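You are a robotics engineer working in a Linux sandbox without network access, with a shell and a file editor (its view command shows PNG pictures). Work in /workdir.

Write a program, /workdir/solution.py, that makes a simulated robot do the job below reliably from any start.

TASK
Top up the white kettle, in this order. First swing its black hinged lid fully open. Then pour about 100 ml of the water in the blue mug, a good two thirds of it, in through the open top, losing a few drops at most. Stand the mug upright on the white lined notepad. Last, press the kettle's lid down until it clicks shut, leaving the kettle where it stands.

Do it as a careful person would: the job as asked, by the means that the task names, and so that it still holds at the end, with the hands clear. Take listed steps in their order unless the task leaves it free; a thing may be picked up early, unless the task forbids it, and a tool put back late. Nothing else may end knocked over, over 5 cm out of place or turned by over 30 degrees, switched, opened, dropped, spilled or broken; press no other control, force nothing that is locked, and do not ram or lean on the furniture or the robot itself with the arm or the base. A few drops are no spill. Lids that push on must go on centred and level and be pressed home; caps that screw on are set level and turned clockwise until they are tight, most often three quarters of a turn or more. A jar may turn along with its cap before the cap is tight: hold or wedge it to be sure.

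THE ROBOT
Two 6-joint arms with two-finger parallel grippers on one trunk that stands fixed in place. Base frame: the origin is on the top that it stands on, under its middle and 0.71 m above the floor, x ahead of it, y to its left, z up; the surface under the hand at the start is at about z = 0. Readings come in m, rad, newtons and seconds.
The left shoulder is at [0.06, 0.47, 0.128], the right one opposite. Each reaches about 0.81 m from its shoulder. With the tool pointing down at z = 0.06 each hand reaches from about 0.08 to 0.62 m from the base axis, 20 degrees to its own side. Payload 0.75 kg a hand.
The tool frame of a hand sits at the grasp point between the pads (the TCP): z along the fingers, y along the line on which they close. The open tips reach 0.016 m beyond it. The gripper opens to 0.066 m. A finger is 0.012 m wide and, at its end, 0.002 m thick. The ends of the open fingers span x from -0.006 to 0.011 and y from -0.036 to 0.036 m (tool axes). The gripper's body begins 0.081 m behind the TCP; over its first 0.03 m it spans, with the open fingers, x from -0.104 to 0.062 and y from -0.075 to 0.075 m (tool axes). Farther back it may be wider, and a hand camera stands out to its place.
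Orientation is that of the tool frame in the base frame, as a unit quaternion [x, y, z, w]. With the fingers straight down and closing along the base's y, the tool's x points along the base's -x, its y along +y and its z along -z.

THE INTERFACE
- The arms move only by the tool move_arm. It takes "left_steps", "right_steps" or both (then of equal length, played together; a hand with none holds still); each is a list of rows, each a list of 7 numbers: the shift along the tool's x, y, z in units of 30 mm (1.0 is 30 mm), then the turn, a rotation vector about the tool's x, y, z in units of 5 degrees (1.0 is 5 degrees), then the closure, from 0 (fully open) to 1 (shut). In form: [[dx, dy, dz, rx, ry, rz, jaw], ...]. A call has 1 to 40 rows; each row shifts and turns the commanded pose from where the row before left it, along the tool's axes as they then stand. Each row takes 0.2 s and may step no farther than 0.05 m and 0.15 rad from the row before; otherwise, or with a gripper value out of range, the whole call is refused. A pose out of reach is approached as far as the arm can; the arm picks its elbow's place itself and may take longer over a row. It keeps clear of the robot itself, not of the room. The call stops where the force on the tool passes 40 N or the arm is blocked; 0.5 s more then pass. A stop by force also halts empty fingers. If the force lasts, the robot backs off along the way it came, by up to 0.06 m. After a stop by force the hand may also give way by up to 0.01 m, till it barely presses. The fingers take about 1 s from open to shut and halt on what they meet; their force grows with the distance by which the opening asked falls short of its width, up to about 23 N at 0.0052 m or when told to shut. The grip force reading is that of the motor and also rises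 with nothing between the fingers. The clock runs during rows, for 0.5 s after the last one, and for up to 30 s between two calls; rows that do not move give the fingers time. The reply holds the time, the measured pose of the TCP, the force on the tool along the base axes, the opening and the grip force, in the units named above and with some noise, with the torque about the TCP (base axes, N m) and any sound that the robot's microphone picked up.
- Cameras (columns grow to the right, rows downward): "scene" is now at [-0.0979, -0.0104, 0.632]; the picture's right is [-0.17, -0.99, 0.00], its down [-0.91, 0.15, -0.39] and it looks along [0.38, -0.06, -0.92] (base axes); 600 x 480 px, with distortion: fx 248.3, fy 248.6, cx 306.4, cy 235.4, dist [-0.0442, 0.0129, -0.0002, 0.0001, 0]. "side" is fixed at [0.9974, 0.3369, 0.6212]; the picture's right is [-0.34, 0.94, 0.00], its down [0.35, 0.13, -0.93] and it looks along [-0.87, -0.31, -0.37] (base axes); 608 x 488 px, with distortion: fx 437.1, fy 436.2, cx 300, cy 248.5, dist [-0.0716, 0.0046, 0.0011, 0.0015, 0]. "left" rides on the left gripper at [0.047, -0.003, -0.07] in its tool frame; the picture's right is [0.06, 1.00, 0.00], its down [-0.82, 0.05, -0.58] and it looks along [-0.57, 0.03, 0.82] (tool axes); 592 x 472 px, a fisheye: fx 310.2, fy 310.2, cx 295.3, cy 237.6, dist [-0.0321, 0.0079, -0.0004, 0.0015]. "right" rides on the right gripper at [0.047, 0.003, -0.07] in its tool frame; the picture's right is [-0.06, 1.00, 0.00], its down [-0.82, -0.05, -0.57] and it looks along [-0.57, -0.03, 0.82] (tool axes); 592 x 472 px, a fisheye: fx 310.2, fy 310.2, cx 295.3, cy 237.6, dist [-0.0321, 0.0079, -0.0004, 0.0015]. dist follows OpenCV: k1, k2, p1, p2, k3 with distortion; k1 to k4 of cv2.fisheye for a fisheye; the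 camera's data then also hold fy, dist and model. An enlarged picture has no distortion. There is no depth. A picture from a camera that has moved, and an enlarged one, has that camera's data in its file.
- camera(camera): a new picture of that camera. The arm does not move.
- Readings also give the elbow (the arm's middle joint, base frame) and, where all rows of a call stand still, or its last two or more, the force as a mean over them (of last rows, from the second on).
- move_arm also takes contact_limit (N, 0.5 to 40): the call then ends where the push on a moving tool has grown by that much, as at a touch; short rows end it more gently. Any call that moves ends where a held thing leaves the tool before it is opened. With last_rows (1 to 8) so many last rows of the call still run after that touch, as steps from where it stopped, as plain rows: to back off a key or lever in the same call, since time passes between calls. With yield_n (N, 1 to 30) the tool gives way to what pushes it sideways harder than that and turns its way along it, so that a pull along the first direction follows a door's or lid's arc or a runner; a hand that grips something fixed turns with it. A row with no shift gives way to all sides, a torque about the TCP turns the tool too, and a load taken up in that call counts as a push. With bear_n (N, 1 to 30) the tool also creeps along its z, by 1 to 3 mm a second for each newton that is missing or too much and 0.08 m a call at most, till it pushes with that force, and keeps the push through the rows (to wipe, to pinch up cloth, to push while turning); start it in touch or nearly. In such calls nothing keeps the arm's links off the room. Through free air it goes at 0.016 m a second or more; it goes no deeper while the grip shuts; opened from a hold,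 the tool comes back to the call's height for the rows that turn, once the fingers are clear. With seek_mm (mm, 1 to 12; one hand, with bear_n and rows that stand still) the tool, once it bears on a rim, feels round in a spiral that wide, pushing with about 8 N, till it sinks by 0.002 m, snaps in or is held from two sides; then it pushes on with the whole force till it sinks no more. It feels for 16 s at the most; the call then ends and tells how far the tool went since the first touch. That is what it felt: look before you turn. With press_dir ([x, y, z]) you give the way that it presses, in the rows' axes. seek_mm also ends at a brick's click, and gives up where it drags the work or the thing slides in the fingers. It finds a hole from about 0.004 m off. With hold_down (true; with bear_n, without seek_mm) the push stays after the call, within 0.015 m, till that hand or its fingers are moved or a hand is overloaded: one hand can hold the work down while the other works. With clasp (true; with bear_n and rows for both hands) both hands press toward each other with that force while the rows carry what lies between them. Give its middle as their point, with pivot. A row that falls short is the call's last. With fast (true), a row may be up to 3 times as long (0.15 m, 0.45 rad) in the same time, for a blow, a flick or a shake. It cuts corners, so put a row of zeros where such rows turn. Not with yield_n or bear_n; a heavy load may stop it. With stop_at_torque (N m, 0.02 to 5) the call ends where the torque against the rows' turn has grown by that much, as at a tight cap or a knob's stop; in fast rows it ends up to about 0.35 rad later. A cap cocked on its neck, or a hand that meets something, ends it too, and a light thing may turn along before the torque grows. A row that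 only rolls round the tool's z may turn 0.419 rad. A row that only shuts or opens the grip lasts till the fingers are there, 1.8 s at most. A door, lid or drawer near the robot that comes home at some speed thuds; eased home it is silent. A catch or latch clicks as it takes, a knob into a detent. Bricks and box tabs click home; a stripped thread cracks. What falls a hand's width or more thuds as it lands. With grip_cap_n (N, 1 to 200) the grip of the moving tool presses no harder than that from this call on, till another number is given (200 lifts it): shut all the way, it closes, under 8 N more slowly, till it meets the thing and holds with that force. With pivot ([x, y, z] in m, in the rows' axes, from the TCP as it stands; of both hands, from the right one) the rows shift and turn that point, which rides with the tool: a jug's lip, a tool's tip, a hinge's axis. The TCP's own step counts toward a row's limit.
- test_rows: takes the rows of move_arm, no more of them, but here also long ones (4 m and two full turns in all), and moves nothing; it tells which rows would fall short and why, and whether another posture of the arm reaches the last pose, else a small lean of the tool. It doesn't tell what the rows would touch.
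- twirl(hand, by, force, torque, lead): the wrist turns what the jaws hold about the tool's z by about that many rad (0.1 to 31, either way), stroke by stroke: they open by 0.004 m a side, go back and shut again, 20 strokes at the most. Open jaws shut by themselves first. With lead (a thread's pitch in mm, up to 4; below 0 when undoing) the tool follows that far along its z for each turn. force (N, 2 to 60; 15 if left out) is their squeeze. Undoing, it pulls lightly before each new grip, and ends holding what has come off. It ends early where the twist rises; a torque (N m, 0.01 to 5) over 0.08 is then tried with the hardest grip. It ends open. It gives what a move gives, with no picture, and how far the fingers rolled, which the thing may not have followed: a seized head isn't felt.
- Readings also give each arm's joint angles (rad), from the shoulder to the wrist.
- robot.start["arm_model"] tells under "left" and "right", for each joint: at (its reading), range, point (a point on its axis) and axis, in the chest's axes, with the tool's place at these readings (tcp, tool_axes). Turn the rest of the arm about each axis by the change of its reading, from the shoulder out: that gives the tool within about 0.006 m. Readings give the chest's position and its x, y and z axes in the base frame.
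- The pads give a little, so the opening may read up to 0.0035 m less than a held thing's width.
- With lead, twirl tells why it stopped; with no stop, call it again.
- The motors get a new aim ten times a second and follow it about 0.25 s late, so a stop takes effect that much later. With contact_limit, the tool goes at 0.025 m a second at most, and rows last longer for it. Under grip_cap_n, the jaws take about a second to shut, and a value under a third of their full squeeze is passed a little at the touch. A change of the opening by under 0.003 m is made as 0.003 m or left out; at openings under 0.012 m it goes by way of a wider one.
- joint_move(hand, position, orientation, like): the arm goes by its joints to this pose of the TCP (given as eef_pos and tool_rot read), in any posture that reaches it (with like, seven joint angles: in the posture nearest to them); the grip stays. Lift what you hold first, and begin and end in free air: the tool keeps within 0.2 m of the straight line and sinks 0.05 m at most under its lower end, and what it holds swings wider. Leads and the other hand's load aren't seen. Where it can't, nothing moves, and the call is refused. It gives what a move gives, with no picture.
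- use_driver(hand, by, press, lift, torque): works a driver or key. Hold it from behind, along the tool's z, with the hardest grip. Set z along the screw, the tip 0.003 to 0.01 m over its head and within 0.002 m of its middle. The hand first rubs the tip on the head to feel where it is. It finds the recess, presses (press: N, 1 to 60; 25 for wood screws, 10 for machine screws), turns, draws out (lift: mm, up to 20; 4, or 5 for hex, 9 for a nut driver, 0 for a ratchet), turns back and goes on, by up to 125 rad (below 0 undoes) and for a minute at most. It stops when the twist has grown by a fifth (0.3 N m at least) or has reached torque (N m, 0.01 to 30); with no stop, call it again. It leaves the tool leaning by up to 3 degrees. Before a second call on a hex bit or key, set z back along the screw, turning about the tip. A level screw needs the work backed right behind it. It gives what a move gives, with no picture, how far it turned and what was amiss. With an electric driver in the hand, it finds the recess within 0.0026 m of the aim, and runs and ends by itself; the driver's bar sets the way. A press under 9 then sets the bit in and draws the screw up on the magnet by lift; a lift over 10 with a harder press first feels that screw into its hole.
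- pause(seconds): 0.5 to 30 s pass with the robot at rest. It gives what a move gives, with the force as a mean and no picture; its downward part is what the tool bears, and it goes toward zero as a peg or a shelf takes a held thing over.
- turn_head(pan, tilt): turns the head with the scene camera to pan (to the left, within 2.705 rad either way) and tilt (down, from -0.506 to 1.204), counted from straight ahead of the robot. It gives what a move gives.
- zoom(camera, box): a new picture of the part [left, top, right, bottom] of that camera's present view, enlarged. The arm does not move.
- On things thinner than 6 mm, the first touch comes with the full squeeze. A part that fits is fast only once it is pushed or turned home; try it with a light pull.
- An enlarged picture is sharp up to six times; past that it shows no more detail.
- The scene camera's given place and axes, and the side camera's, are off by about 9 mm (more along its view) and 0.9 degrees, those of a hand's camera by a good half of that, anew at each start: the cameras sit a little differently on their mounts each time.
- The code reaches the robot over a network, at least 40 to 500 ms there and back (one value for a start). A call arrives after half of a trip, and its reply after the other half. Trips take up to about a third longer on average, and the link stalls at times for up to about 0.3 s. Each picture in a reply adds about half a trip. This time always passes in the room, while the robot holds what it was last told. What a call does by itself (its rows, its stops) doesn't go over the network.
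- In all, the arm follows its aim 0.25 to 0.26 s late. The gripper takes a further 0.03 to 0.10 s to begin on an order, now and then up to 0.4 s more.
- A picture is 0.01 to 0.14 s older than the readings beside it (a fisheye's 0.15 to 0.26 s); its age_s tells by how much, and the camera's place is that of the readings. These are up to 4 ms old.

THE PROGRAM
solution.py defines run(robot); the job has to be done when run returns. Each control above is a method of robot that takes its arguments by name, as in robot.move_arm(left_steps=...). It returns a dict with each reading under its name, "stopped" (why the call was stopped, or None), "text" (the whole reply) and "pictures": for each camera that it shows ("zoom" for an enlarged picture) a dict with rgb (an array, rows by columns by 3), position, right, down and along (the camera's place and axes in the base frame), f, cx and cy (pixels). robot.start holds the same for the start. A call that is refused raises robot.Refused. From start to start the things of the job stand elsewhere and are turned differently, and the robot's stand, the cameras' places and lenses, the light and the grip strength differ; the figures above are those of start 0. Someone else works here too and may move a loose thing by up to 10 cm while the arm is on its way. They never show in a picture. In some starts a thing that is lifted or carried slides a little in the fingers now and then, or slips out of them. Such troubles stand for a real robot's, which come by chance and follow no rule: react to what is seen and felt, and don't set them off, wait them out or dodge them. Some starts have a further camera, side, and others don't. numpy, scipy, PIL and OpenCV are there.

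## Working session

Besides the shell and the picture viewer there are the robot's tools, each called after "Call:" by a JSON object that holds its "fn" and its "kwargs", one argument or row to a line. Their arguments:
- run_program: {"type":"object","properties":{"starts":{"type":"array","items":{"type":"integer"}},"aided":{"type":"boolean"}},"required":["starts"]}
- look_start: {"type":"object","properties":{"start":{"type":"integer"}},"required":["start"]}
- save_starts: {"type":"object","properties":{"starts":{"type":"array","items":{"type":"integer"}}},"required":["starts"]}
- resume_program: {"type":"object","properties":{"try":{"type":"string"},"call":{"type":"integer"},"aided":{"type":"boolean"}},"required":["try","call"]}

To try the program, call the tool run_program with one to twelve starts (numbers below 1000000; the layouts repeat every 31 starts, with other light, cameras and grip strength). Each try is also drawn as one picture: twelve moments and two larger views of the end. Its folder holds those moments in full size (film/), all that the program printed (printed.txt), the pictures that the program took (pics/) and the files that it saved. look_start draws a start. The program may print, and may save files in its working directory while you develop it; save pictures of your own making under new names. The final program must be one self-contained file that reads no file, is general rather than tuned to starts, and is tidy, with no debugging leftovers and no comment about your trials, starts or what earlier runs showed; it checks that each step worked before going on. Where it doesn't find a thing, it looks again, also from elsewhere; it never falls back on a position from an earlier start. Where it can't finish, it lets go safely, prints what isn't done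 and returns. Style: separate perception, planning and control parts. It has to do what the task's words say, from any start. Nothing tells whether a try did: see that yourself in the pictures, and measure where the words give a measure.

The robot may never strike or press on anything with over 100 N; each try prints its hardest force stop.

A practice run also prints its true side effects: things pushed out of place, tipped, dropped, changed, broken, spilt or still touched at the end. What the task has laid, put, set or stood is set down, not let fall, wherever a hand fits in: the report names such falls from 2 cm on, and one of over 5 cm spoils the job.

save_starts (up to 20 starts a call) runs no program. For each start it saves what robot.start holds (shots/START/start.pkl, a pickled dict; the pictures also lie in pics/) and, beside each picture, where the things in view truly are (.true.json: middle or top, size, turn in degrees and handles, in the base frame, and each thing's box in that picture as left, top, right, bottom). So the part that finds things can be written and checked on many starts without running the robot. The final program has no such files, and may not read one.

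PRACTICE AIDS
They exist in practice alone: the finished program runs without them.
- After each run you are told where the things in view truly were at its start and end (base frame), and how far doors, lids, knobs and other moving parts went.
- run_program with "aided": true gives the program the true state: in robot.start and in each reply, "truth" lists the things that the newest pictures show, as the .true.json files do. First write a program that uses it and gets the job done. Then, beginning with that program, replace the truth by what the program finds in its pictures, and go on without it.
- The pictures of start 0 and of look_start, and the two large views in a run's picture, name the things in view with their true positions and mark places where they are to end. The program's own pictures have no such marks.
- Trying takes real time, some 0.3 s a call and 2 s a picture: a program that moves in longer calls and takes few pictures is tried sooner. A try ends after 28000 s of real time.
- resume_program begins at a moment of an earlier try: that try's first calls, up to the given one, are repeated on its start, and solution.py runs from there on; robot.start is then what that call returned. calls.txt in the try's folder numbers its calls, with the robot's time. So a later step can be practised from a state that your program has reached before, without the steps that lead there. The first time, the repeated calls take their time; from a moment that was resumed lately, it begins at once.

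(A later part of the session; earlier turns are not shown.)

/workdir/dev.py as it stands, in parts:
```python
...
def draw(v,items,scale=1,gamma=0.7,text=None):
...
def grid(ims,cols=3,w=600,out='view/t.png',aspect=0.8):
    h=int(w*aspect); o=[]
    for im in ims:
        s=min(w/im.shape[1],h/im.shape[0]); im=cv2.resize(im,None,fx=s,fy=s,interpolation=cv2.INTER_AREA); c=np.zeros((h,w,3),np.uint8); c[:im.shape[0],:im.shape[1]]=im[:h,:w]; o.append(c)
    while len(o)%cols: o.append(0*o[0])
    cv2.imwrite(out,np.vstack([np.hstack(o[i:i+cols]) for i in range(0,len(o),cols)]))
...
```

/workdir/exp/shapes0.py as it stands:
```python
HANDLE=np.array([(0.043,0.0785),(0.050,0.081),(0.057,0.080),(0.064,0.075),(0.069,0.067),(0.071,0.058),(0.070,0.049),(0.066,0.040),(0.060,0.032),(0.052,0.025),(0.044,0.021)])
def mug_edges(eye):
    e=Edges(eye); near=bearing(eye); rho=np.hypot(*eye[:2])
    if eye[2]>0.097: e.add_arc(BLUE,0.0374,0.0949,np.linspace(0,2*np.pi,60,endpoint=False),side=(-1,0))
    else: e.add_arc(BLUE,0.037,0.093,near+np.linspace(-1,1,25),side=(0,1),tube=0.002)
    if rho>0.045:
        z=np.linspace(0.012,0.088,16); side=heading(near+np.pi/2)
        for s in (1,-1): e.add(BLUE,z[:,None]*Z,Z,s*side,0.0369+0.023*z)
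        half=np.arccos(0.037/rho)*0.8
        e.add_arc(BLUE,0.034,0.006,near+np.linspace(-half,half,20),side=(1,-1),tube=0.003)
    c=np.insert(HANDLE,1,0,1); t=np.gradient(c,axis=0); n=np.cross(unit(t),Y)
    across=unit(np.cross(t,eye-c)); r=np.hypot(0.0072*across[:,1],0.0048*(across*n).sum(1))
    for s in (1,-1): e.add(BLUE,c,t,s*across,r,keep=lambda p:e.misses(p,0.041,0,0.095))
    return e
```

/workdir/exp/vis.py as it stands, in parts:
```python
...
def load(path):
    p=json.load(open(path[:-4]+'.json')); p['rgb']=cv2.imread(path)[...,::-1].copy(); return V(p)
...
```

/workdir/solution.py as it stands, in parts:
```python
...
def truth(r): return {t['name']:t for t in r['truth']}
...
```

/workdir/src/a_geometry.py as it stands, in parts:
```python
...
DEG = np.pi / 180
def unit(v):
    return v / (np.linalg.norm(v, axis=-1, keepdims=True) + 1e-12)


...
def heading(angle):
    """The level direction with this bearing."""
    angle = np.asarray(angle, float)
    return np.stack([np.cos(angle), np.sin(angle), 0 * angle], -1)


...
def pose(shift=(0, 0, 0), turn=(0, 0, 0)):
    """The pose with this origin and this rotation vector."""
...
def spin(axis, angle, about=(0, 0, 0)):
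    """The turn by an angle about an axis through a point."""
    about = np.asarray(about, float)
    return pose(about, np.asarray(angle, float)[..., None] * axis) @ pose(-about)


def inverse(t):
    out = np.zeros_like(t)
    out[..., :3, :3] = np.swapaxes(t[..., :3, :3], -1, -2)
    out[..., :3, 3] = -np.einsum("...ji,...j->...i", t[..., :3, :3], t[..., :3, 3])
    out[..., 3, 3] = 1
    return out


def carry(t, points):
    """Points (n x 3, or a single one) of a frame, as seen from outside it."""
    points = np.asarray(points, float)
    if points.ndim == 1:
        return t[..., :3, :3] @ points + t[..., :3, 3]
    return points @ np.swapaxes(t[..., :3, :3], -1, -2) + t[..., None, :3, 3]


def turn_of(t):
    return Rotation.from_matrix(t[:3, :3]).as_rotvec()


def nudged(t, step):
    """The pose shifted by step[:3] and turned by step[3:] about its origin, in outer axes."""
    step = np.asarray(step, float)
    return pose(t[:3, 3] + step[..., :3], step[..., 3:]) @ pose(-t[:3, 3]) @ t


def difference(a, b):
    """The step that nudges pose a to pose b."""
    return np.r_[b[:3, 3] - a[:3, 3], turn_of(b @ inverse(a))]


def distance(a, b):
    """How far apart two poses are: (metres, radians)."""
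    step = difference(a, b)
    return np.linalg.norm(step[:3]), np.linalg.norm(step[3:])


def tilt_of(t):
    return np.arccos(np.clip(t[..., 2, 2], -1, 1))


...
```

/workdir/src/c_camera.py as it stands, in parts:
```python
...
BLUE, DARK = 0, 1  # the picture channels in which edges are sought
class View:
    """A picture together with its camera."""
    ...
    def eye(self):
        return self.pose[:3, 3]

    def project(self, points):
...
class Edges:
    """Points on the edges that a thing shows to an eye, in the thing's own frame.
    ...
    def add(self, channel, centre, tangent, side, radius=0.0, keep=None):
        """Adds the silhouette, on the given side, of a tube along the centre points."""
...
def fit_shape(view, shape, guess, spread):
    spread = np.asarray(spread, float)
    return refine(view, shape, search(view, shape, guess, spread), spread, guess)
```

View /workdir/view/t.png

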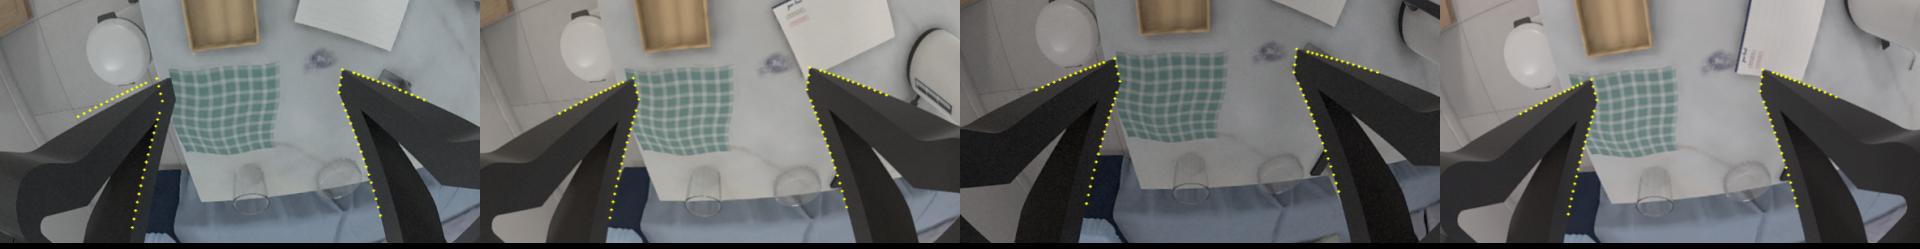

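```bash
cd /workdir; cat >> exp/shapes0.py <<'E'
def finger_edges(gap):
    lines=[((0.0095,0.002,0.016),(0.0157,0.0154,-0.015),14,X+Z),((0,0,0.016),(-0.0171,0.0047,-0.03),16,-Y),((0.011,0,0.016),(0,0,0.016),4,-Y)]
    def shape(eye):
        e=Edges(eye)
        for m in np.array([[1,1,1],[1,-1,1.]]):
            for a,b,n,side in lines:
                e.add(DARK,(np.linspace(a,b,n+2)[1:-1]+Y*gap/2)*m,np.subtract(b,a)*m,side*m)
        return e
    return shape
E
cat > exp/lib2.py <<'E'
import pickle,json
LOG=[]
def fmt(d): return np.round(np.r_[d[:3]*1000,np.degrees(d[3:])],1)
np.set_printoptions(suppress=True,linewidth=200,precision=4)
def tool(r,h): return pose(r[h+'_eef_pos'],Rotation.from_quat(r[h+'_tool_rot']).as_rotvec())
def frame(p,z,y):
    z=unit(z); y=unit(y-z*(y@z)); T=np.eye(4); T[:3,:3]=np.stack([np.cross(y,z),y,z],1); T[:3,3]=p; return T
def ik(h,T):
    p,R=T[:3,3],T[:3,:3]
    S=np.array([0.06,0.47 if h=='left' else -0.47,0.128]); w=p-0.2*R[:,2]-S
    q1=np.arctan2(w[1],w[0]); r=np.hypot(w[0],w[1]); d=np.linalg.norm(w); L1=np.hypot(.3,.06)
    c=(d*d-L1*L1-.09)/(2*L1*.3)
    if abs(c)>1: return None
    e=np.arccos(c); a=np.arctan2(r,w[2])-np.arctan2(.3*np.sin(e),L1+.3*np.cos(e)); off=np.arctan2(.06,.3)
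    q2=a-off;q3=e+off
    M=(spin(Z,q1)@spin(Y,q2+q3))[:3,:3].T@R
    return np.array([q1,q2,q3,np.arctan2(M[1,2],M[0,2]),np.arccos(M[2,2]),np.arctan2(M[2,1],-M[2,0])])
class Arm:
    def __init__(s,robot,h,st):
        s.robot=robot;s.h=h;s.r=robot.start;s.cmd=s.read;s.jaw=0.
        v=View(st['pictures'][h]); s.nominal=inverse(tool(st,h))@v.pose; v.pose=s.nominal
        F=fit_shape(v,finger_edges(0.066),np.eye(4),[0.004]*3+[0.006]*3); print('cal',fmt(difference(np.eye(4),F.pose)),F.share); s.mount=inverse(F.pose)@s.nominal
    @property
    def read(s): return tool(s.r,s.h)
    def show(s,tag=''):
        r=s.r;h=s.h
        extra=[l for l in r['text'].split('\n') if not l.startswith(('left','right','chest','head','clock'))]
        print(tag,r['clock'],s.read[:3,3],'err',fmt(difference(s.cmd,s.read)),'F',r[h+'_contact_force'],'gap',r[h+'_finger_gap'],r[h+'_grasp_force'],extra)
    def path(s,poses,jaw=None,step=0.03,turn=0.12,**kw):
        if jaw is not None: s.jaw=jaw
        rows=[];T=s.cmd
        for T1 in poses:
            T0=T; d=difference(T0,T1); n=max(1,int(np.ceil(max(np.linalg.norm(d[:3])/step,np.linalg.norm(d[3:])/turn))))
            for i in range(1,n+1):
                Tn=nudged(T0,d*i/n); D=inverse(T)@Tn; rows.append([float(v) for v in [*(D[:3,3]/0.03),*(turn_of(D)/(5*DEG)),s.jaw]]); T=Tn
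        s.cmd=T
        for i in range(0,len(rows),40):
            s.r=s.robot.move_arm(**{s.h+'_steps':rows[i:i+40]},**kw); LOG.append(('move',s.r))
            if s.r['stopped']: s.show('STOP'); s.cmd=s.read; break
        return s.r
    def to(s,T,**kw): return s.path([T],**kw)
    def rel(s,T,**kw): return s.to(nudged(s.cmd,difference(s.read,T)),**kw)
    def settle(s,T,n=3):
        for i in range(n):
            if distance(s.read,T)[0]<0.0012: break
            s.rel(T)
    def grip(s,jaw,**kw): return s.path([s.cmd]*2,jaw=jaw,**kw)
    def jump(s,T,**kw):
        s.r=s.robot.joint_move(hand=s.h,position=[float(v) for v in T[:3,3]],orientation=[float(v) for v in Rotation.from_matrix(T[:3,:3]).as_quat()],**kw); s.cmd=T; LOG.append(('move',s.r))
    def look(s):
        r=s.robot.camera(camera=s.h); v=View(r['pictures'][s.h]); v.tool=v.pose@inverse(s.nominal); v.pose=v.tool@s.mount; v.truth={t['name']:t for t in r['truth']}
        LOG.append(('look',dict(r,pose=v.pose,tool=v.tool))); return v
def zoom(robot,st,cam,p,size):
    v=View(st['pictures'][cam]); u=v.project(p); h=0.5*size*v.focal[0]/((p-v.eye)@v.pose[:3,2])
    r=robot.zoom(camera=cam,box=[float(max(0,u[0]-1.25*h)),float(max(0,u[1]-h)),float(min(v.size[0],u[0]+1.25*h)),float(min(v.size[1],u[1]+h))]); LOG.append((cam+'zoom',r))
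    v=View(r['pictures']['zoom']); v.truth={t['name']:t for t in r['truth']}; return v
def mug_truth(t):
    a=np.radians(t['yaw']); c=np.array(t['centre'])-0.019*heading(a); return pose([c[0],c[1],0],Z*a)
def run(robot):
    try: main(robot)
    finally: pickle.dump(LOG,open('log.pkl','wb'))
E
cat > exp/e3.py <<'E'
def rim(phi,tau,depth,flip):
    # fingertip centre 'depth' below the rim; the wall crossing is centred between tip and rim
    r=heading(phi); t=np.cross(Z,r); z=-Z*np.cos(tau)+t*np.sin(tau)
    tip=r*0.0365+Z*(0.095-depth)+t*np.tan(tau)*depth*0.25
    T=frame(tip,z,r*flip); return T@pose([-0.005,0,-0.016])
def handle(pitch,tip,flip):
    z=-X*np.cos(pitch)-Z*np.sin(pitch); return frame(np.array([tip[0],0,tip[1]]),z,Y*flip)@pose([-0.005,0,-0.016])
def main(robot):
    st=pickle.load(open('/workdir/shots/18/start.pkl','rb'))
    a=Arm(robot,'right',st)
    def mug_now(): 
        v=zoom(robot,st,'side',a.read[:3,3]-Z*0.02,0.25); m=v.truth['mug']; print('      mug',m['centre'],'yaw',m['yaw'],'tilt',m['tilt']); return m
    m={'centre':[0.101,-0.148,0.048],'yaw':-124}
    for name,f in [('rim0',lambda y,fl:rim(0-y,0,0.033,fl)),('rim45',lambda y,fl:rim(0-y,45*DEG,0.028,fl)),('rim30',lambda y,fl:rim(0-y,30*DEG,0.033,fl)),('handle',lambda y,fl:handle(65*DEG,(0.055,0.045),fl))]:
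        M=mug_truth(m); y=m['yaw']*DEG
        G=min([f(y,1),f(y,-1)],key=lambda G:(M@G)[1,0]); print('==',name,ik('right',M@G))
        back=pose([0,0,-0.07]); a.jump(pose(Z*0.03)@M@G@back); a.to(M@G@back,jaw=0.4)
        for b in (back,pose([0,0,-0.035])):
            v=a.look(); F=fit_shape(v,mug_edges,M,[0.012]*3+[0.06,0.06,0.06 if name=='handle' else 0.01]); print('   fit',fmt(difference(M,F.pose)),round(F.share,2),F.count); M=F.pose
            a.rel(M@G@pose([0,0,-0.035]) if b is back else M@G,step=0.01)
        a.settle(M@G); a.show('at'); a.grip(1,grip_cap_n=200); a.show('grip'); v=a.look(); mug_now()
        low=a.cmd; a.to(pose(Z*0.035)@a.cmd,step=0.01); a.show('lift'); v=a.look(); F=fit_shape(v,mug_edges,v.tool@inverse(G),[0.004]*3+[0.1]*3); print('   ingrip',fmt(difference(inverse(G),inverse(v.tool)@F.pose)),round(F.share,2),F.count); m1=mug_now()
        if m1['tilt']<15:
            a.to(pose(Z*0.04)@a.cmd,step=0.01); up=a.cmd; c=carry(up@inverse(G),Z*0.05)
            for ax in (X,-X,Y):
                a.to(spin(ax,35*DEG,c)@up,turn=0.07); v=a.look(); F=fit_shape(v,mug_edges,v.tool@inverse(G),[0.004]*3+[0.1]*3); print('   ingrip',ax,fmt(difference(inverse(G),inverse(v.tool)@F.pose)),round(F.share,2),F.count,'seen tilt',round(tilt_of(F.pose)/DEG,1)); mug_now()
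            a.to(up,turn=0.07); mug_now()
        a.to(low,step=0.01); a.grip(0.4); a.to(a.cmd@back); m=mug_now(); a.to(pose(Z*0.03)@a.cmd)
E
cat src/a_geometry.py src/c_camera.py exp/shapes0.py exp/lib2.py exp/e3.py > solution.py
```

```text
(no output)
```

Call:
{"fn": "resume_program", "kwargs": {
  "try": "008_start18",
  "call": 14,
  "aided": true
}}

```text
start 18: the program ran to its end; ended at 144 s after 113 calls; force stops 2, the hardest at 47 N; side effects: none; picture: runs/009_start18/film.png
truly, at the start (base frame, m): kettle lid middle [0.294, -0.059, 0.199], turned to -0.0 degrees (shut 0.0, open 82.0); mug middle [0.101, -0.148, 0.048], turned -124.0 degrees; kettle middle [0.294, -0.031, 0.098], turned 89.0 degrees; scribble pad middle [0.367, -0.27, 0.005], turned 169.0 degrees; thick black marker middle [0.332, 0.503, 0.008], turned -97.0 degrees; long double marker cap middle [0.302, 0.483, 0.006], turned 81.0 degrees; broad pen nib middle [0.276, 0.466, 0.004], turned to 0.0 degrees (shut 0.0, open 2.0); grey twin-tip pen middle [0.337, 0.456, 0.004], turned -100.0 degrees; peach gel pen middle [0.346, 0.465, 0.005], turned -99.0 degrees; black sign pen middle [0.357, 0.439, 0.005], turned -99.0 degrees; black double marker middle [0.367, 0.472, 0.005], turned -99.0 degrees; black brush pen middle [0.373, 0.484, 0.005], turned -98.0 degrees; olive gel pen middle [0.333, 0.529, 0.004], turned -94.0 degrees; wooden pen tray middle [0.285, -0.55, 0.012], turned 0.0 degrees; frosted gel pen middle [0.3, 0.381, 0.004], turned -97.0 degrees; grey rollerball pen middle [0.334, 0.565, 0.005], turned -92.0 degrees
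truly, at the end (base frame, m): kettle lid middle [0.311, -0.024, 0.256], turned to 81.9 degrees (shut 0.0, open 82.0); mug middle [0.121, -0.115, 0.048], turned -94.0 degrees; kettle middle [0.318, -0.044, 0.098], turned 108.0 degrees; scribble pad middle [0.367, -0.27, 0.005], turned 169.0 degrees; right table drawer middle [0.092, -0.24, -0.098], slid to 0.0 (shut 0.0, open 0.28); thick black marker middle [0.332, 0.503, 0.008], turned -97.0 degrees; long double marker cap middle [0.302, 0.483, 0.006], turned 81.0 degrees; broad pen nib middle [0.276, 0.466, 0.004], turned to 0.0 degrees (shut 0.0, open 2.0); grey twin-tip pen middle [0.337, 0.456, 0.004], turned -100.0 degrees; peach gel pen middle [0.346, 0.465, 0.005], turned -99.0 degrees; black sign pen middle [0.357, 0.439, 0.005], turned -99.0 degrees; black double marker middle [0.367, 0.472, 0.005], turned -99.0 degrees; black brush pen middle [0.373, 0.484, 0.005], turned -98.0 degrees; olive gel pen middle [0.333, 0.529, 0.004], turned -94.0 degrees; frosted gel pen middle [0.3, 0.381, 0.004], turned -97.0 degrees; grey rollerball pen middle [0.334, 0.565, 0.005], turned -92.0 degrees
truly, parts that move: kettle lid turns from 0 (shut) to 82 (open) degrees: -0 at the start, -0 to 82 on the way, 81.9 at the end; broad pen nib turns from 0 (shut) to 2 (open) degrees: 0 at the start, 0 to 0 on the way, 0 at the end; kettle switch turns from 0 (shut) to 14 (open) degrees: -0 at the start, -0 to -0 on the way, 0 at the end; right table drawer slides from 0 (shut) to 280 (open) mm: 0 at the start, 0 to 0 on the way, 0 at the end
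tilt 42.7
      mug [0.131, -0.139, 0.105] yaw -88.0 tilt 45
   ingrip [-1. -0. -0.] [ -2.3   1.6  17.   -1.  -10.2   1. ] 0.54 59 seen tilt 27.2
      mug [0.11, -0.157, 0.11] yaw -86.0 tilt 25
   ingrip [0. 1. 0.] [ -1.9  -1.1  18.2   1.2 -10.8   0.9] 0.56 60 seen tilt 29.6
      mug [0.116, -0.142, 0.111] yaw -94.0 tilt 33
      mug [0.119, -0.148, 0.096] yaw -88.0 tilt 10
      mug [0.125, -0.134, 0.048] yaw -89.0 tilt 0
== rim30 [ 1.1946 -0.0808  2.2964  0.4188  0.4687 -0.7077]
   fit [ 10.  -10.  -10.5  -1.9  -4.5   0. ] 0.9 99
   fit [-4.2  2.1  2.7  0.1  0.   0. ] 0.72 84
at 101.2 [ 0.1602 -0.1198  0.0735] err [-0.5 -1.7  0.9 -0.   0.4 -0.3] F [-1.3, -8.2, 11.3] gap 0.0398 0.1 ['stops so far: 2, the hardest at 47 N']
grip 102.6 [ 0.16   -0.1201  0.0714] err [-0.7 -2.  -1.2 -0.4  0.   0.4] F [-1.3, -2.0, 7.6] gap 0.0071 33.6 ['stops so far: 2, the hardest at 47 N']
      mug [0.128, -0.14, 0.049] yaw -80.0 tilt 5
lift 104.3 [ 0.159  -0.1252  0.0875] err [ -1.7  -7.1 -20.1  -2.9   0.8   0.5] F [-0.7, 1.7, -14.9] gap 0.0068 33.0 ['stops so far: 2, the hardest at 47 N']
   ingrip [-4.4 -2.1 -1.2  0.6 -7.4 -0.3] 0.57 66
      mug [0.127, -0.146, 0.062] yaw -80.0 tilt 5
   ingrip [1. 0. 0.] [ -5.1  -1.2  -1.3  -6.1  -7.8 -12.6] 0.6 68 seen tilt 39.6
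      mug [0.14, -0.138, 0.104] yaw -79.0 tilt 41
   ingrip [-1. -0. -0.] [-23.    1.9   3.6  -2.5 -17.9   0.1] 0.6 71 seen tilt 19.9
      mug [0.119, -0.131, 0.116] yaw -90.0 tilt 18
   ingrip [0. 1. 0.] [-22.3   1.6   3.7  -2.4 -17.8  -0.4] 0.53 63 seen tilt 35.1
      mug [0.128, -0.124, 0.114] yaw -101.0 tilt 39
      mug [0.123, -0.131, 0.104] yaw -92.0 tilt 15
      mug [0.126, -0.115, 0.048] yaw -97.0 tilt 0
== handle [ 1.3553 -0.1735  2.4343  0.0911  0.4477 -0.1668]
   fit [ 6.7 -4.4 -6.3 -1.3 -4.6  1.1] 0.87 99
   fit [-6.4  2.6  3.6  0.1  0.3  0. ] 0.65 73
at 135.4 [ 0.1178 -0.1534  0.0581] err [-1.4 -4.1 -6.7 -1.   0.5  0. ] F [-0.7, -6.5, -3.6] gap 0.0394 0.2 ['stops so far: 2, the hardest at 47 N']
grip 136.8 [ 0.1181 -0.1532  0.0584] err [-1.1 -3.9 -6.4 -1.1  0.4  0.2] F [-0.4, -6.4, 0.2] gap 0.0116 33.1 ['stops so far: 2, the hardest at 47 N']
      mug [0.125, -0.115, 0.048] yaw -99.0 tilt 0
lift 138.5 [ 0.1188 -0.1563  0.0845] err [ -0.4  -7.  -15.3  -2.5   0.4   0.1] F [0.2, 3.0, -14.1] gap 0.0109 33.2 ['stops so far: 2, the hardest at 47 N']
   ingrip [14.3  3.8 -1.4  8.8 -1.5 -4.1] 0.14 16
      mug [0.119, -0.121, 0.06] yaw -94.0 tilt 17
      mug [0.121, -0.115, 0.048] yaw -94.0 tilt 0
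```

```bash
cd /workdir; head -36 runs/009_start18/printed.txt | cut -c1-170; cat > exp/v1.py <<'E'
for f in ('src/a_geometry.py','src/c_camera.py','exp/shapes0.py','dev.py'): exec(open(f).read())
L=pickle.load(open(sys.argv[1]+'/log.pkl','rb')); ims=[]
for tag,r in L:
    for c,p in r['pictures'].items(): ims.append(draw(View(p),[],text=str(len(ims))))
print(len(ims)); grid([ims[i] for i in eval(sys.argv[2])],int(sys.argv[3]),1920//int(sys.argv[3]))
E
python3 exp/v1.py runs/009_start18 "[0,1,2,3,5,6,7,8,9,14,15,16,17,18,19,-7,-6,-5,-4,-3,-2]" 7
```

```text
cal [-3.8 -1.4 -2.5  0.1 -0.  -0.2] 0.8970588235294118
== rim0 [ 1.3191  0.1008  1.9648  0.      1.076  -0.2517]
   fit [15.6 -8.1 -4.5 -1.8 -3.9 -0. ] 0.71 94
   fit [-2.3  0.8  1.7  0.2 -0.3  0. ] 0.63 83
at 33.7 [ 0.1557 -0.1335  0.0732] err [ -1.1  -3.1 -11.1  -1.6   0.6   0.2] F [3.1, 10.4, -1.7] gap 0.0401 0.1 []
grip 35.3 [ 0.1547 -0.1332  0.0736] err [ -2.1  -2.8 -10.7  -1.6   0.7  -0.2] F [2.3, 9.9, 0.4] gap 0.0037 32.7 []
      mug [0.105, -0.15, 0.048] yaw -121.0 tilt 0
lift 37.0 [ 0.1551 -0.1353  0.1   ] err [ -1.7  -4.9 -19.3  -2.7   0.8  -0.1] F [-0.2, 0.6, -13.0] gap 0.0037 33.2 []
   ingrip [-1.7 -1.7 -4.1  0.6 -0.5 -7.3] 0.67 87
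      mug [0.105, -0.153, 0.074] yaw -121.0 tilt 1
   ingrip [1. 0. 0.] [-1.9 -1.6 -3.9  0.6 -0.6 -7.1] 0.67 88 seen tilt 32.8
      mug [0.111, -0.147, 0.116] yaw -128.0 tilt 34
   ingrip [-1. -0. -0.] [-1.9 -1.7 -3.8  0.7 -0.5 -7.3] 0.64 84 seen tilt 35.8
      mug [0.108, -0.149, 0.131] yaw -123.0 tilt 34
   ingrip [0. 1. 0.] [-1.9 -1.8 -3.6  0.8 -0.4 -6.8] 0.63 83 seen tilt 30.3
      mug [0.112, -0.144, 0.13] yaw -117.0 tilt 34
      mug [0.106, -0.149, 0.118] yaw -121.0 tilt 1
      mug [0.109, -0.148, 0.048] yaw -122.0 tilt 0
== rim45 [ 1.1169 -0.1831  2.5323  1.3881  0.3207 -1.7107]
   fit [  3.8 -10.7 -13.8  -2.2  -4.3   0. ] 0.8 84
   fit [-2.6  3.5  5.2  0.1 -0.1 -0. ] 0.64 72
STOP 66.7 [ 0.1541 -0.1391  0.1023] err [ 4.  -1.2 35.2  4.7  0.2 -1.9] F [1.9, 12.0, -2.2] gap 0.0398 0.3 ['stops so far: 1, the hardest at 45 N', 'stopped in row 4 (rig
STOP 68.6 [ 0.1542 -0.1334  0.1024] err [ 7.1  6.5 53.6  8.5 -1.  -2.8] F [-2.0, -0.6, -0.1] gap 0.0394 0.1 ['stops so far: 2, the hardest at 47 N', 'stopped in row 1 (ri
at 69.4 [ 0.1545 -0.132   0.1028] err [ 4.   4.9 27.   4.2 -0.9 -0.8] F [-3.3, -28.7, 20.6] gap 0.0394 0.1 ['stops so far: 2, the hardest at 47 N']
grip 71.0 [ 0.1513 -0.1316  0.0887] err [ 0.8  5.3 12.9  2.4  0.  -0.1] F [-2.8, -2.9, 8.0] gap 0.0054 32.6 ['stops so far: 2, the hardest at 47 N']
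      mug [0.117, -0.142, 0.05] yaw -91.0 tilt 12
lift 73.0 [ 0.1491 -0.1401  0.0979] err [ -1.4  -3.2 -12.9  -1.7  -0.1   1.1] F [-3.4, 2.1, -12.5] gap 0.0048 33.3 ['stops so far: 2, the hardest at 47 N']
   ingrip [-1.7  3.1 15.6 -1.8 -9.3  1.8] 0.53 57
      mug [0.117, -0.151, 0.055] yaw -89.0 tilt 8
   ingrip [1. 0. 0.] [ -2.3   2.4  16.1  -2.1 -10.1   0.7] 0.54 59 seen tilt 42.7
      mug [0.131, -0.139, 0.105] yaw -88.0 tilt 45
   ingrip [-1. -0. -0.] [ -2.3   1.6  17.   -1.  -10.2   1. ] 0.54 59 seen tilt 27.2
      mug [0.11, -0.157, 0.11] yaw -86.0 tilt 25
   ingrip [0. 1. 0.] [ -1.9  -1.1  18.2   1.2 -10.8   0.9] 0.56 60 seen tilt 29.6
      mug [0.116, -0.142, 0.111] yaw -94.0 tilt 33
      mug [0.119, -0.148, 0.096] yaw -88.0 tilt 10
49
```

View /workdir/view/t.png

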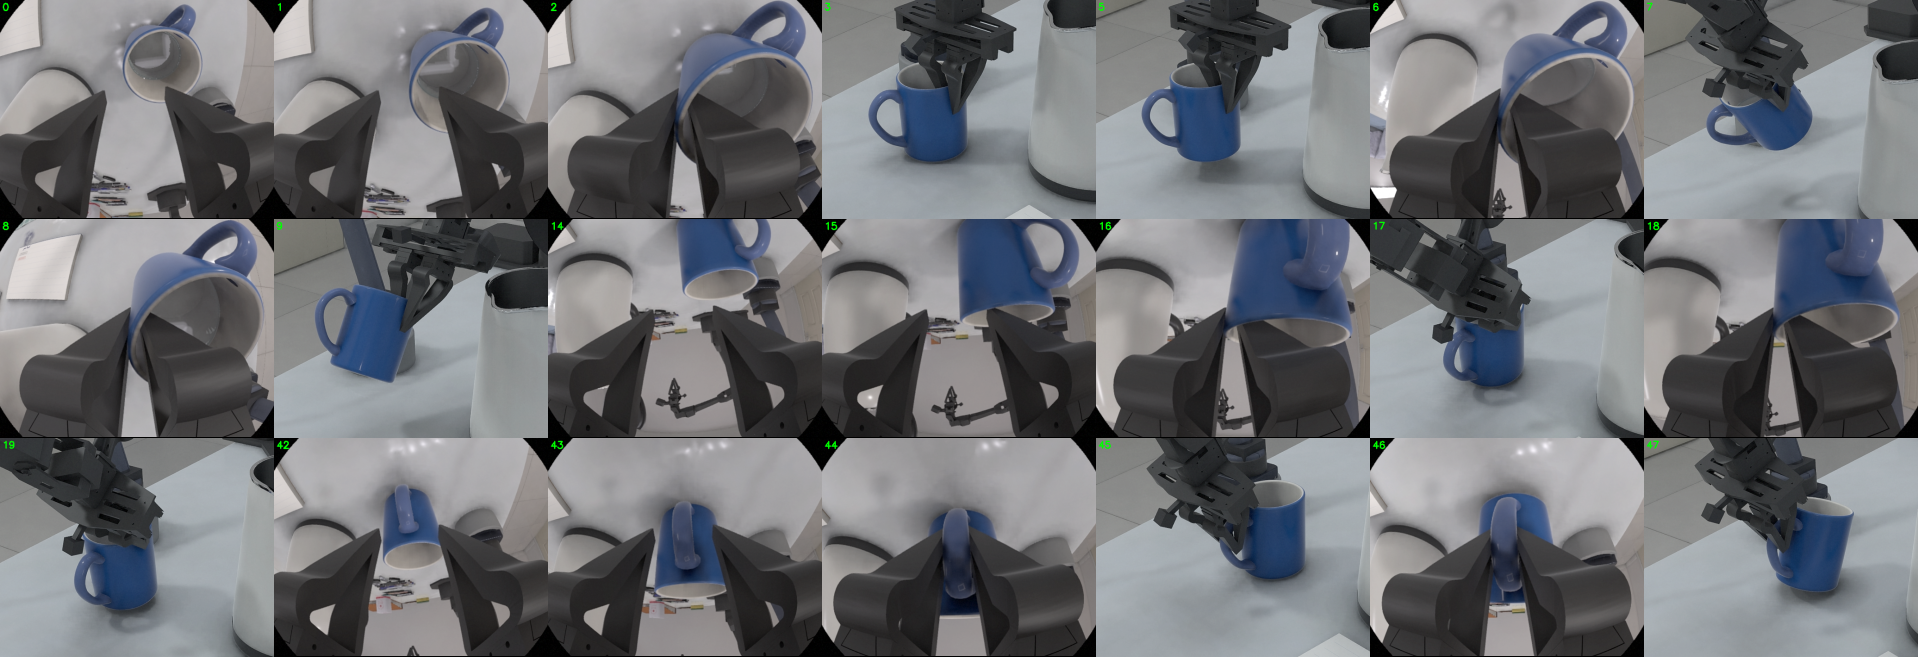

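```bash
cd /workdir; sed -n 18,24p runs/006_start0/calls.txt | tr '\n' ';'; cat > exp/e4.py <<'E'
def main(robot):
    st=pickle.load(open('/workdir/shots/0/start.pkl','rb'))
    a=Arm(robot,'left',st)
    knob=np.array([0.212,-0.003,0.222]); piv=np.array([0.202,0.071,0.199]); ax=unit(np.array([-0.99,-0.12,0]))
    def lid(tag=''):
        v=zoom(robot,st,'side',knob+Z*0.02,0.22); print('    lid',v.truth['kettle lid']['now'],v.truth['kettle']['centre'],v.truth['kettle']['tilt']); return v.truth['kettle lid']['now']
    T0=spin(ax,20*DEG,knob)@frame(knob+Z*0.007,-Z,-ax)
    def at(t): k=carry(spin(ax,t*DEG,piv),knob); return pose(k-knob)@spin(ax,0.4*t*DEG,knob)@T0
    a.jump(T0@pose([0,0,-0.07])); a.to(T0@pose([0,0,-0.03]),jaw=0.5); a.rel(T0,step=0.01); a.settle(T0); last=0
    for t in (20,35,50,62,72):
        a.grip(1,grip_cap_n=12); off=a.cmd[:3,3]-at(last)[:3,3] if last==0 else off
        a.path([pose(off)@at(u) for u in np.arange(last+2.5,t+0.1,2.5)]); a.show(str(t)); lid(); a.grip(0.4); robot.pause(seconds=1.5); last=t
        now=lid()
        if now<2 or now>80: break
    a.to(a.cmd@pose([0,0,-0.07]),jaw=1); now=lid()
    # push shut with closed tips on the dome between knob and hinge
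    p=piv+unit((knob-piv)*[1,1,0])*0.048+Z*0.012
    def push(t,back=0):
        q=carry(spin(ax,t*DEG,piv),p+Z*back); return spin(ax,(20+t*0.55)*DEG,q)@frame(q,-Z,-ax)@pose([-0.005,0,-0.016])
    a.rel(push(now,0.03)); a.rel(push(now,0.003),step=0.01); off=a.cmd[:3,3]-a.read[:3,3]; last=now
    for t in (60,45,30,15,5,0):
        if t<last: a.path([pose(off)@push(u) for u in np.arange(last-2.5,t-0.1,-2.5)]); a.show(str(t)); lid(); last=t
    for i in range(6):
        a.to(pose(-Z*0.005)@a.cmd); a.show('press')
        if lid()<0.5: break
    a.to(pose(Z*0.05)@a.cmd); a.show('up'); lid()
E
cat src/a_geometry.py src/c_camera.py exp/shapes0.py exp/lib2.py exp/e4.py > solution.py
```

```text
18 16.2 s zoom;19 18.3 s move_arm;20 18.6 s zoom;21 20.0 s move_arm;22 20.3 s zoom;23 21.7 s move_arm;24 22.0 s zoom;
```

Call:
{"fn": "run_program", "kwargs": {
  "starts": [0],
  "aided": true
}}

```text
start 0: the program ran to its end; ended at 26 s after 20 calls; force stops 0; side effects: none; picture: runs/010_start0/film.png
truly, at the start (base frame, m): kettle lid middle [0.209, 0.013, 0.199], turned to -0.0 degrees (shut 0.0, open 82.0); mug middle [0.137, -0.245, 0.048], turned -81.0 degrees; kettle middle [0.206, 0.041, 0.098], turned 97.0 degrees; scribble pad middle [0.319, -0.271, 0.005], turned 72.0 degrees; wooden pen tray middle [0.285, -0.5, 0.012], turned 0.0 degrees; frosted gel pen middle [0.3, 0.431, 0.004], turned -97.0 degrees; grey twin-tip pen middle [0.337, 0.506, 0.004], turned -100.0 degrees; black sign pen middle [0.357, 0.489, 0.005], turned -99.0 degrees; broad pen nib middle [0.276, 0.516, 0.004], turned to 0.0 degrees (shut 0.0, open 2.0); long double marker cap middle [0.302, 0.533, 0.006], turned 81.0 degrees; peach gel pen middle [0.346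, 0.515, 0.005], turned -99.0 degrees; thick black marker middle [0.332, 0.553, 0.008], turned -97.0 degrees; white gel pen middle [0.286, 0.406, 0.004], turned -90.0 degrees; grey twin marker middle [0.324, 0.376, 0.011], turned -88.0 degrees; black double marker middle [0.367, 0.522, 0.005], turned -99.0 degrees; white gel pen cap middle [0.34, 0.406, 0.004], turned -90.0 degrees
truly, at the end (base frame, m): kettle lid middle [0.209, 0.013, 0.199], turned to -0.0 degrees (shut 0.0, open 82.0); mug middle [0.137, -0.245, 0.048], turned -81.0 degrees; kettle middle [0.206, 0.041, 0.098], turned 97.0 degrees; scribble pad middle [0.319, -0.271, 0.005], turned 72.0 degrees; kettle switch middle [0.299, 0.077, 0.022], turned to 0.0 degrees (shut 0.0, open 14.0); wooden pen tray middle [0.285, -0.5, 0.012], turned 0.0 degrees; rollerball cap middle [0.304, 0.258, 0.005], turned 12.0 degrees; frosted gel pen cap middle [0.369, 0.237, 0.004], turned -102.0 degrees; brush pen cap middle [0.271, 0.286, 0.005], turned -137.0 degrees; thick marker cap middle [0.342, 0.263, 0.007], turned -125.0 degrees; clipped twin-tip pen cap middle [0.313, 0.272, 0.005], turned -158.0 degrees; wiping cloth middle [0.525, -0.52, 0.001], its own corners [[0.426, -0.412, 0.001], [0.415, -0.605, 0.003], [0.611, -0.619, 0.004], [0.623, -0.425, 0.003]], 100% lying open; olive gel pen cap middle [0.45, 0.214, 0.004], turned 81.0 degrees; peach gel pen cap middle [0.357, 0.294, 0.005], turned -170.0 degrees; short double marker cap middle [0.308, 0.316, 0.004], turned 123.0 degrees; short black twin marker cap middle [0.258, 0.332, 0.004], turned 90.0 degrees
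truly, parts that move: kettle lid turns from 0 (shut) to 82 (open) degrees: -0 at the start, -0 to 13.2 on the way, -0 at the end; broad pen nib turns from 0 (shut) to 2 (open) degrees: 0 at the start, 0 to 0 on the way, 0 at the end; kettle switch turns from 0 (shut) to 14 (open) degrees: -0 at the start, -0 to -0 on the way, 0 at the end; right table drawer slides from 0 (shut) to 280 (open) mm: 0 at the start, 0 to 0 on the way, 0 at the end
cal [ 5.9  0.3 -5.9  0.2 -0.1 -0.2] 0.9852941176470589
20 12.6 [0.2123 0.008  0.2423] err [  2.4  -4.5 -15.9   2.    0.5   0.1] F [7.4, -19.5, 7.6] gap 0.0232 11.8 []
    lid 13.2 [0.206, 0.041, 0.098] 0
    lid -0.0 [0.206, 0.041, 0.098] 0
    lid -0.0 [0.206, 0.041, 0.098] 0
press 23.5 [0.21   0.0225 0.2297] err [ 2.   1.3 -2.1  0.7 -0.   0.1] F [1.5, -3.6, 6.8] gap 0.0 17.6 []
    lid -0.0 [0.206, 0.041, 0.098] 0
up 25.2 [0.2086 0.023  0.2742] err [ 0.6  1.8 -7.6  1.   0.1  0.2] F [-4.5, 15.9, -10.1] gap 0.0 17.6 []
    lid -0.0 [0.206, 0.041, 0.098] 0
```

```bash
cd /workdir; python3 - <<'E'
s=open('exp/e4.py').read()
a=s.index("    for t in (20,35"); b=s.index("    a.to(a.cmd@pose([0,0,-0.07]),jaw=1)")
s=s[:a]+'''    for t in (40,55,65,74,82):
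        a.grip(1,grip_cap_n=12); off=a.cmd[:3,3]-a.read[:3,3]
        a.path([pose(off)@at(u) for u in np.arange(last+2.5,t+0.1,2.5)]); a.settle(at(t),1); lid(); a.grip(0.4); a.show('rel'); r=robot.pause(seconds=1.5); print([l for l in r['text'].split('\\n') if not l.startswith(('left','right','chest','head','clock'))],[k for k in r if not k.startswith(('left','right'))])
        now=lid(); last=now
        if now>80: break
        a.rel(at(now),step=0.015); a.settle(at(now))
'''+s[b:]
s=s.replace("(60,45,30,15,5,0)","(72,64,56,48,40,30,15,5,0)").replace("a.show(str(t)); lid(); last=t","a.show(str(t)); now=lid(); last=t\n        if now<3: break")
open('exp/e4.py','w').write(s)
E
cat src/a_geometry.py src/c_camera.py exp/shapes0.py exp/lib2.py exp/e4.py > solution.py
```

```text
(no output)
```

Call:
{"fn": "run_program", "kwargs": {
  "starts": [0],
  "aided": true
}}

```text
start 0: the program ran to its end; ended at 94 s after 63 calls; force stops 0; side effects: none; picture: runs/011_start0/film.png
truly, at the start (base frame, m): kettle lid middle [0.209, 0.013, 0.199], turned to -0.0 degrees (shut 0.0, open 82.0); mug middle [0.137, -0.245, 0.048], turned -81.0 degrees; kettle middle [0.206, 0.041, 0.098], turned 97.0 degrees; scribble pad middle [0.319, -0.271, 0.005], turned 72.0 degrees; wooden pen tray middle [0.285, -0.5, 0.012], turned 0.0 degrees; frosted gel pen middle [0.3, 0.431, 0.004], turned -97.0 degrees; grey twin-tip pen middle [0.337, 0.506, 0.004], turned -100.0 degrees; black sign pen middle [0.357, 0.489, 0.005], turned -99.0 degrees; broad pen nib middle [0.276, 0.516, 0.004], turned to 0.0 degrees (shut 0.0, open 2.0); long double marker cap middle [0.302, 0.533, 0.006], turned 81.0 degrees; peach gel pen middle [0.346, 0.515, 0.005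], turned -99.0 degrees; thick black marker middle [0.332, 0.553, 0.008], turned -97.0 degrees; white gel pen middle [0.286, 0.406, 0.004], turned -90.0 degrees; grey twin marker middle [0.324, 0.376, 0.011], turned -88.0 degrees; black double marker middle [0.367, 0.522, 0.005], turned -99.0 degrees; white gel pen cap middle [0.34, 0.406, 0.004], turned -90.0 degrees
truly, at the end (base frame, m): kettle lid middle [0.207, 0.015, 0.199], turned to -0.0 degrees (shut 0.0, open 82.0); mug middle [0.137, -0.245, 0.048], turned -81.0 degrees; kettle middle [0.205, 0.043, 0.098], turned 97.0 degrees; scribble pad middle [0.319, -0.271, 0.005], turned 72.0 degrees; kettle switch middle [0.297, 0.078, 0.022], turned to 0.0 degrees (shut 0.0, open 14.0); wooden pen tray middle [0.285, -0.5, 0.012], turned 0.0 degrees; rollerball cap middle [0.304, 0.258, 0.005], turned 12.0 degrees; brush pen cap middle [0.271, 0.286, 0.005], turned -137.0 degrees; clipped twin-tip pen cap middle [0.313, 0.272, 0.005], turned -158.0 degrees; thick marker cap middle [0.342, 0.263, 0.007], turned -125.0 degrees; frosted gel pen cap middle [0.369, 0.237, 0.004], turned -102.0 degrees; short black twin marker cap middle [0.258, 0.332, 0.004], turned 90.0 degrees; short double marker cap middle [0.308, 0.316, 0.004], turned 123.0 degrees; wiping cloth middle [0.525, -0.52, 0.001], its own corners [[0.426, -0.412, 0.001], [0.415, -0.605, 0.003], [0.611, -0.619, 0.004], [0.623, -0.425, 0.003]], 100% lying open; peach gel pen cap middle [0.357, 0.294, 0.005], turned -170.0 degrees; black twin marker middle [0.322, 0.332, 0.004], turned -90.0 degrees
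truly, parts that move: kettle lid turns from 0 (shut) to 82 (open) degrees: -0 at the start, -0 to 82 on the way, -0 at the end; broad pen nib turns from 0 (shut) to 2 (open) degrees: 0 at the start, 0 to 0 on the way, 0 at the end; kettle switch turns from 0 (shut) to 14 (open) degrees: -0 at the start, -0 to -0 on the way, 0 at the end; right table drawer slides from 0 (shut) to 280 (open) mm: 0 at the start, 0 to 0 on the way, 0 at the end
cal [ 5.9  0.3 -5.9  0.2 -0.1 -0.2] 0.9852941176470589
    lid 40.2 [0.206, 0.041, 0.098] 0
rel 16.8 [0.2072 0.0339 0.27  ] err [  2.4  -3.1 -11.8   1.5   0.6   0.3] F [5.6, -10.4, 4.5] gap 0.0392 0.1 ['heard: click']
[] ['stopped', 'text', 'clock', 'chest position', 'chest axes', 'head pan, tilt', 'truth', 'pictures']
    lid -0.0 [0.206, 0.041, 0.098] 0
    lid 56.2 [0.205, 0.041, 0.098] 0
rel 32.1 [0.2044 0.0541 0.2793] err [ 3.  -1.4 -6.3  0.8  0.   0.2] F [1.5, -5.6, 3.3] gap 0.0392 0.1 ['heard: click']
[] ['stopped', 'text', 'clock', 'chest position', 'chest axes', 'head pan, tilt', 'truth', 'pictures']
    lid -0.0 [0.206, 0.041, 0.098] 0
    lid 67.7 [0.205, 0.041, 0.098] 0
rel 50.7 [0.2034 0.0677 0.2793] err [ 2.5 -0.9 -7.1  0.8  0.2  0. ] F [5.0, -6.8, 3.9] gap 0.0392 0.0 ['heard: click']
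[] ['stopped', 'text', 'clock', 'chest position', 'chest axes', 'head pan, tilt', 'truth', 'pictures']
    lid -0.0 [0.205, 0.041, 0.098] 0
    lid 75.5 [0.204, 0.042, 0.098] 1
rel 69.9 [0.2019 0.0798 0.2817] err [  2.5  -2.  -11.3   1.5   0.5  -0.1] F [5.3, -11.3, 5.9] gap 0.0395 0.1 []
[] ['stopped', 'text', 'clock', 'chest position', 'chest axes', 'head pan, tilt', 'truth', 'pictures']
    lid 78.0 [0.205, 0.042, 0.098] 0
    lid 82.0 [0.204, 0.043, 0.098] 1
rel 80.6 [0.1992 0.0878 0.2811] err [ 2.8 -2.8 -9.9  1.1  0.7 -0.1] F [3.2, -10.4, 2.6] gap 0.0398 0.0 []
[] ['stopped', 'text', 'clock', 'chest position', 'chest axes', 'head pan, tilt', 'truth', 'pictures']
    lid 81.7 [0.205, 0.043, 0.098] 0
    lid 81.9 [0.205, 0.043, 0.098] 0
72 89.8 [0.204  0.0807 0.2611] err [ 1.3  2.9 -7.   0.8  0.2  0.2] F [-5.5, 8.8, -5.9] gap 0.0 15.8 ['heard: click']
    lid -0.0 [0.205, 0.043, 0.098] 0
press 91.3 [0.2027 0.079  0.2622] err [ 0.   1.2 -0.9  0.5 -0.  -0.1] F [1.5, 0.8, 6.3] gap 0.0 15.4 []
    lid -0.0 [0.205, 0.043, 0.098] 0
up 93.0 [0.2033 0.0762 0.2954] err [  0.6  -1.6 -17.7   1.9   1.1  -0.1] F [-1.4, -1.9, -8.8] gap 0.0 14.9 []
    lid -0.0 [0.205, 0.043, 0.098] 0
```

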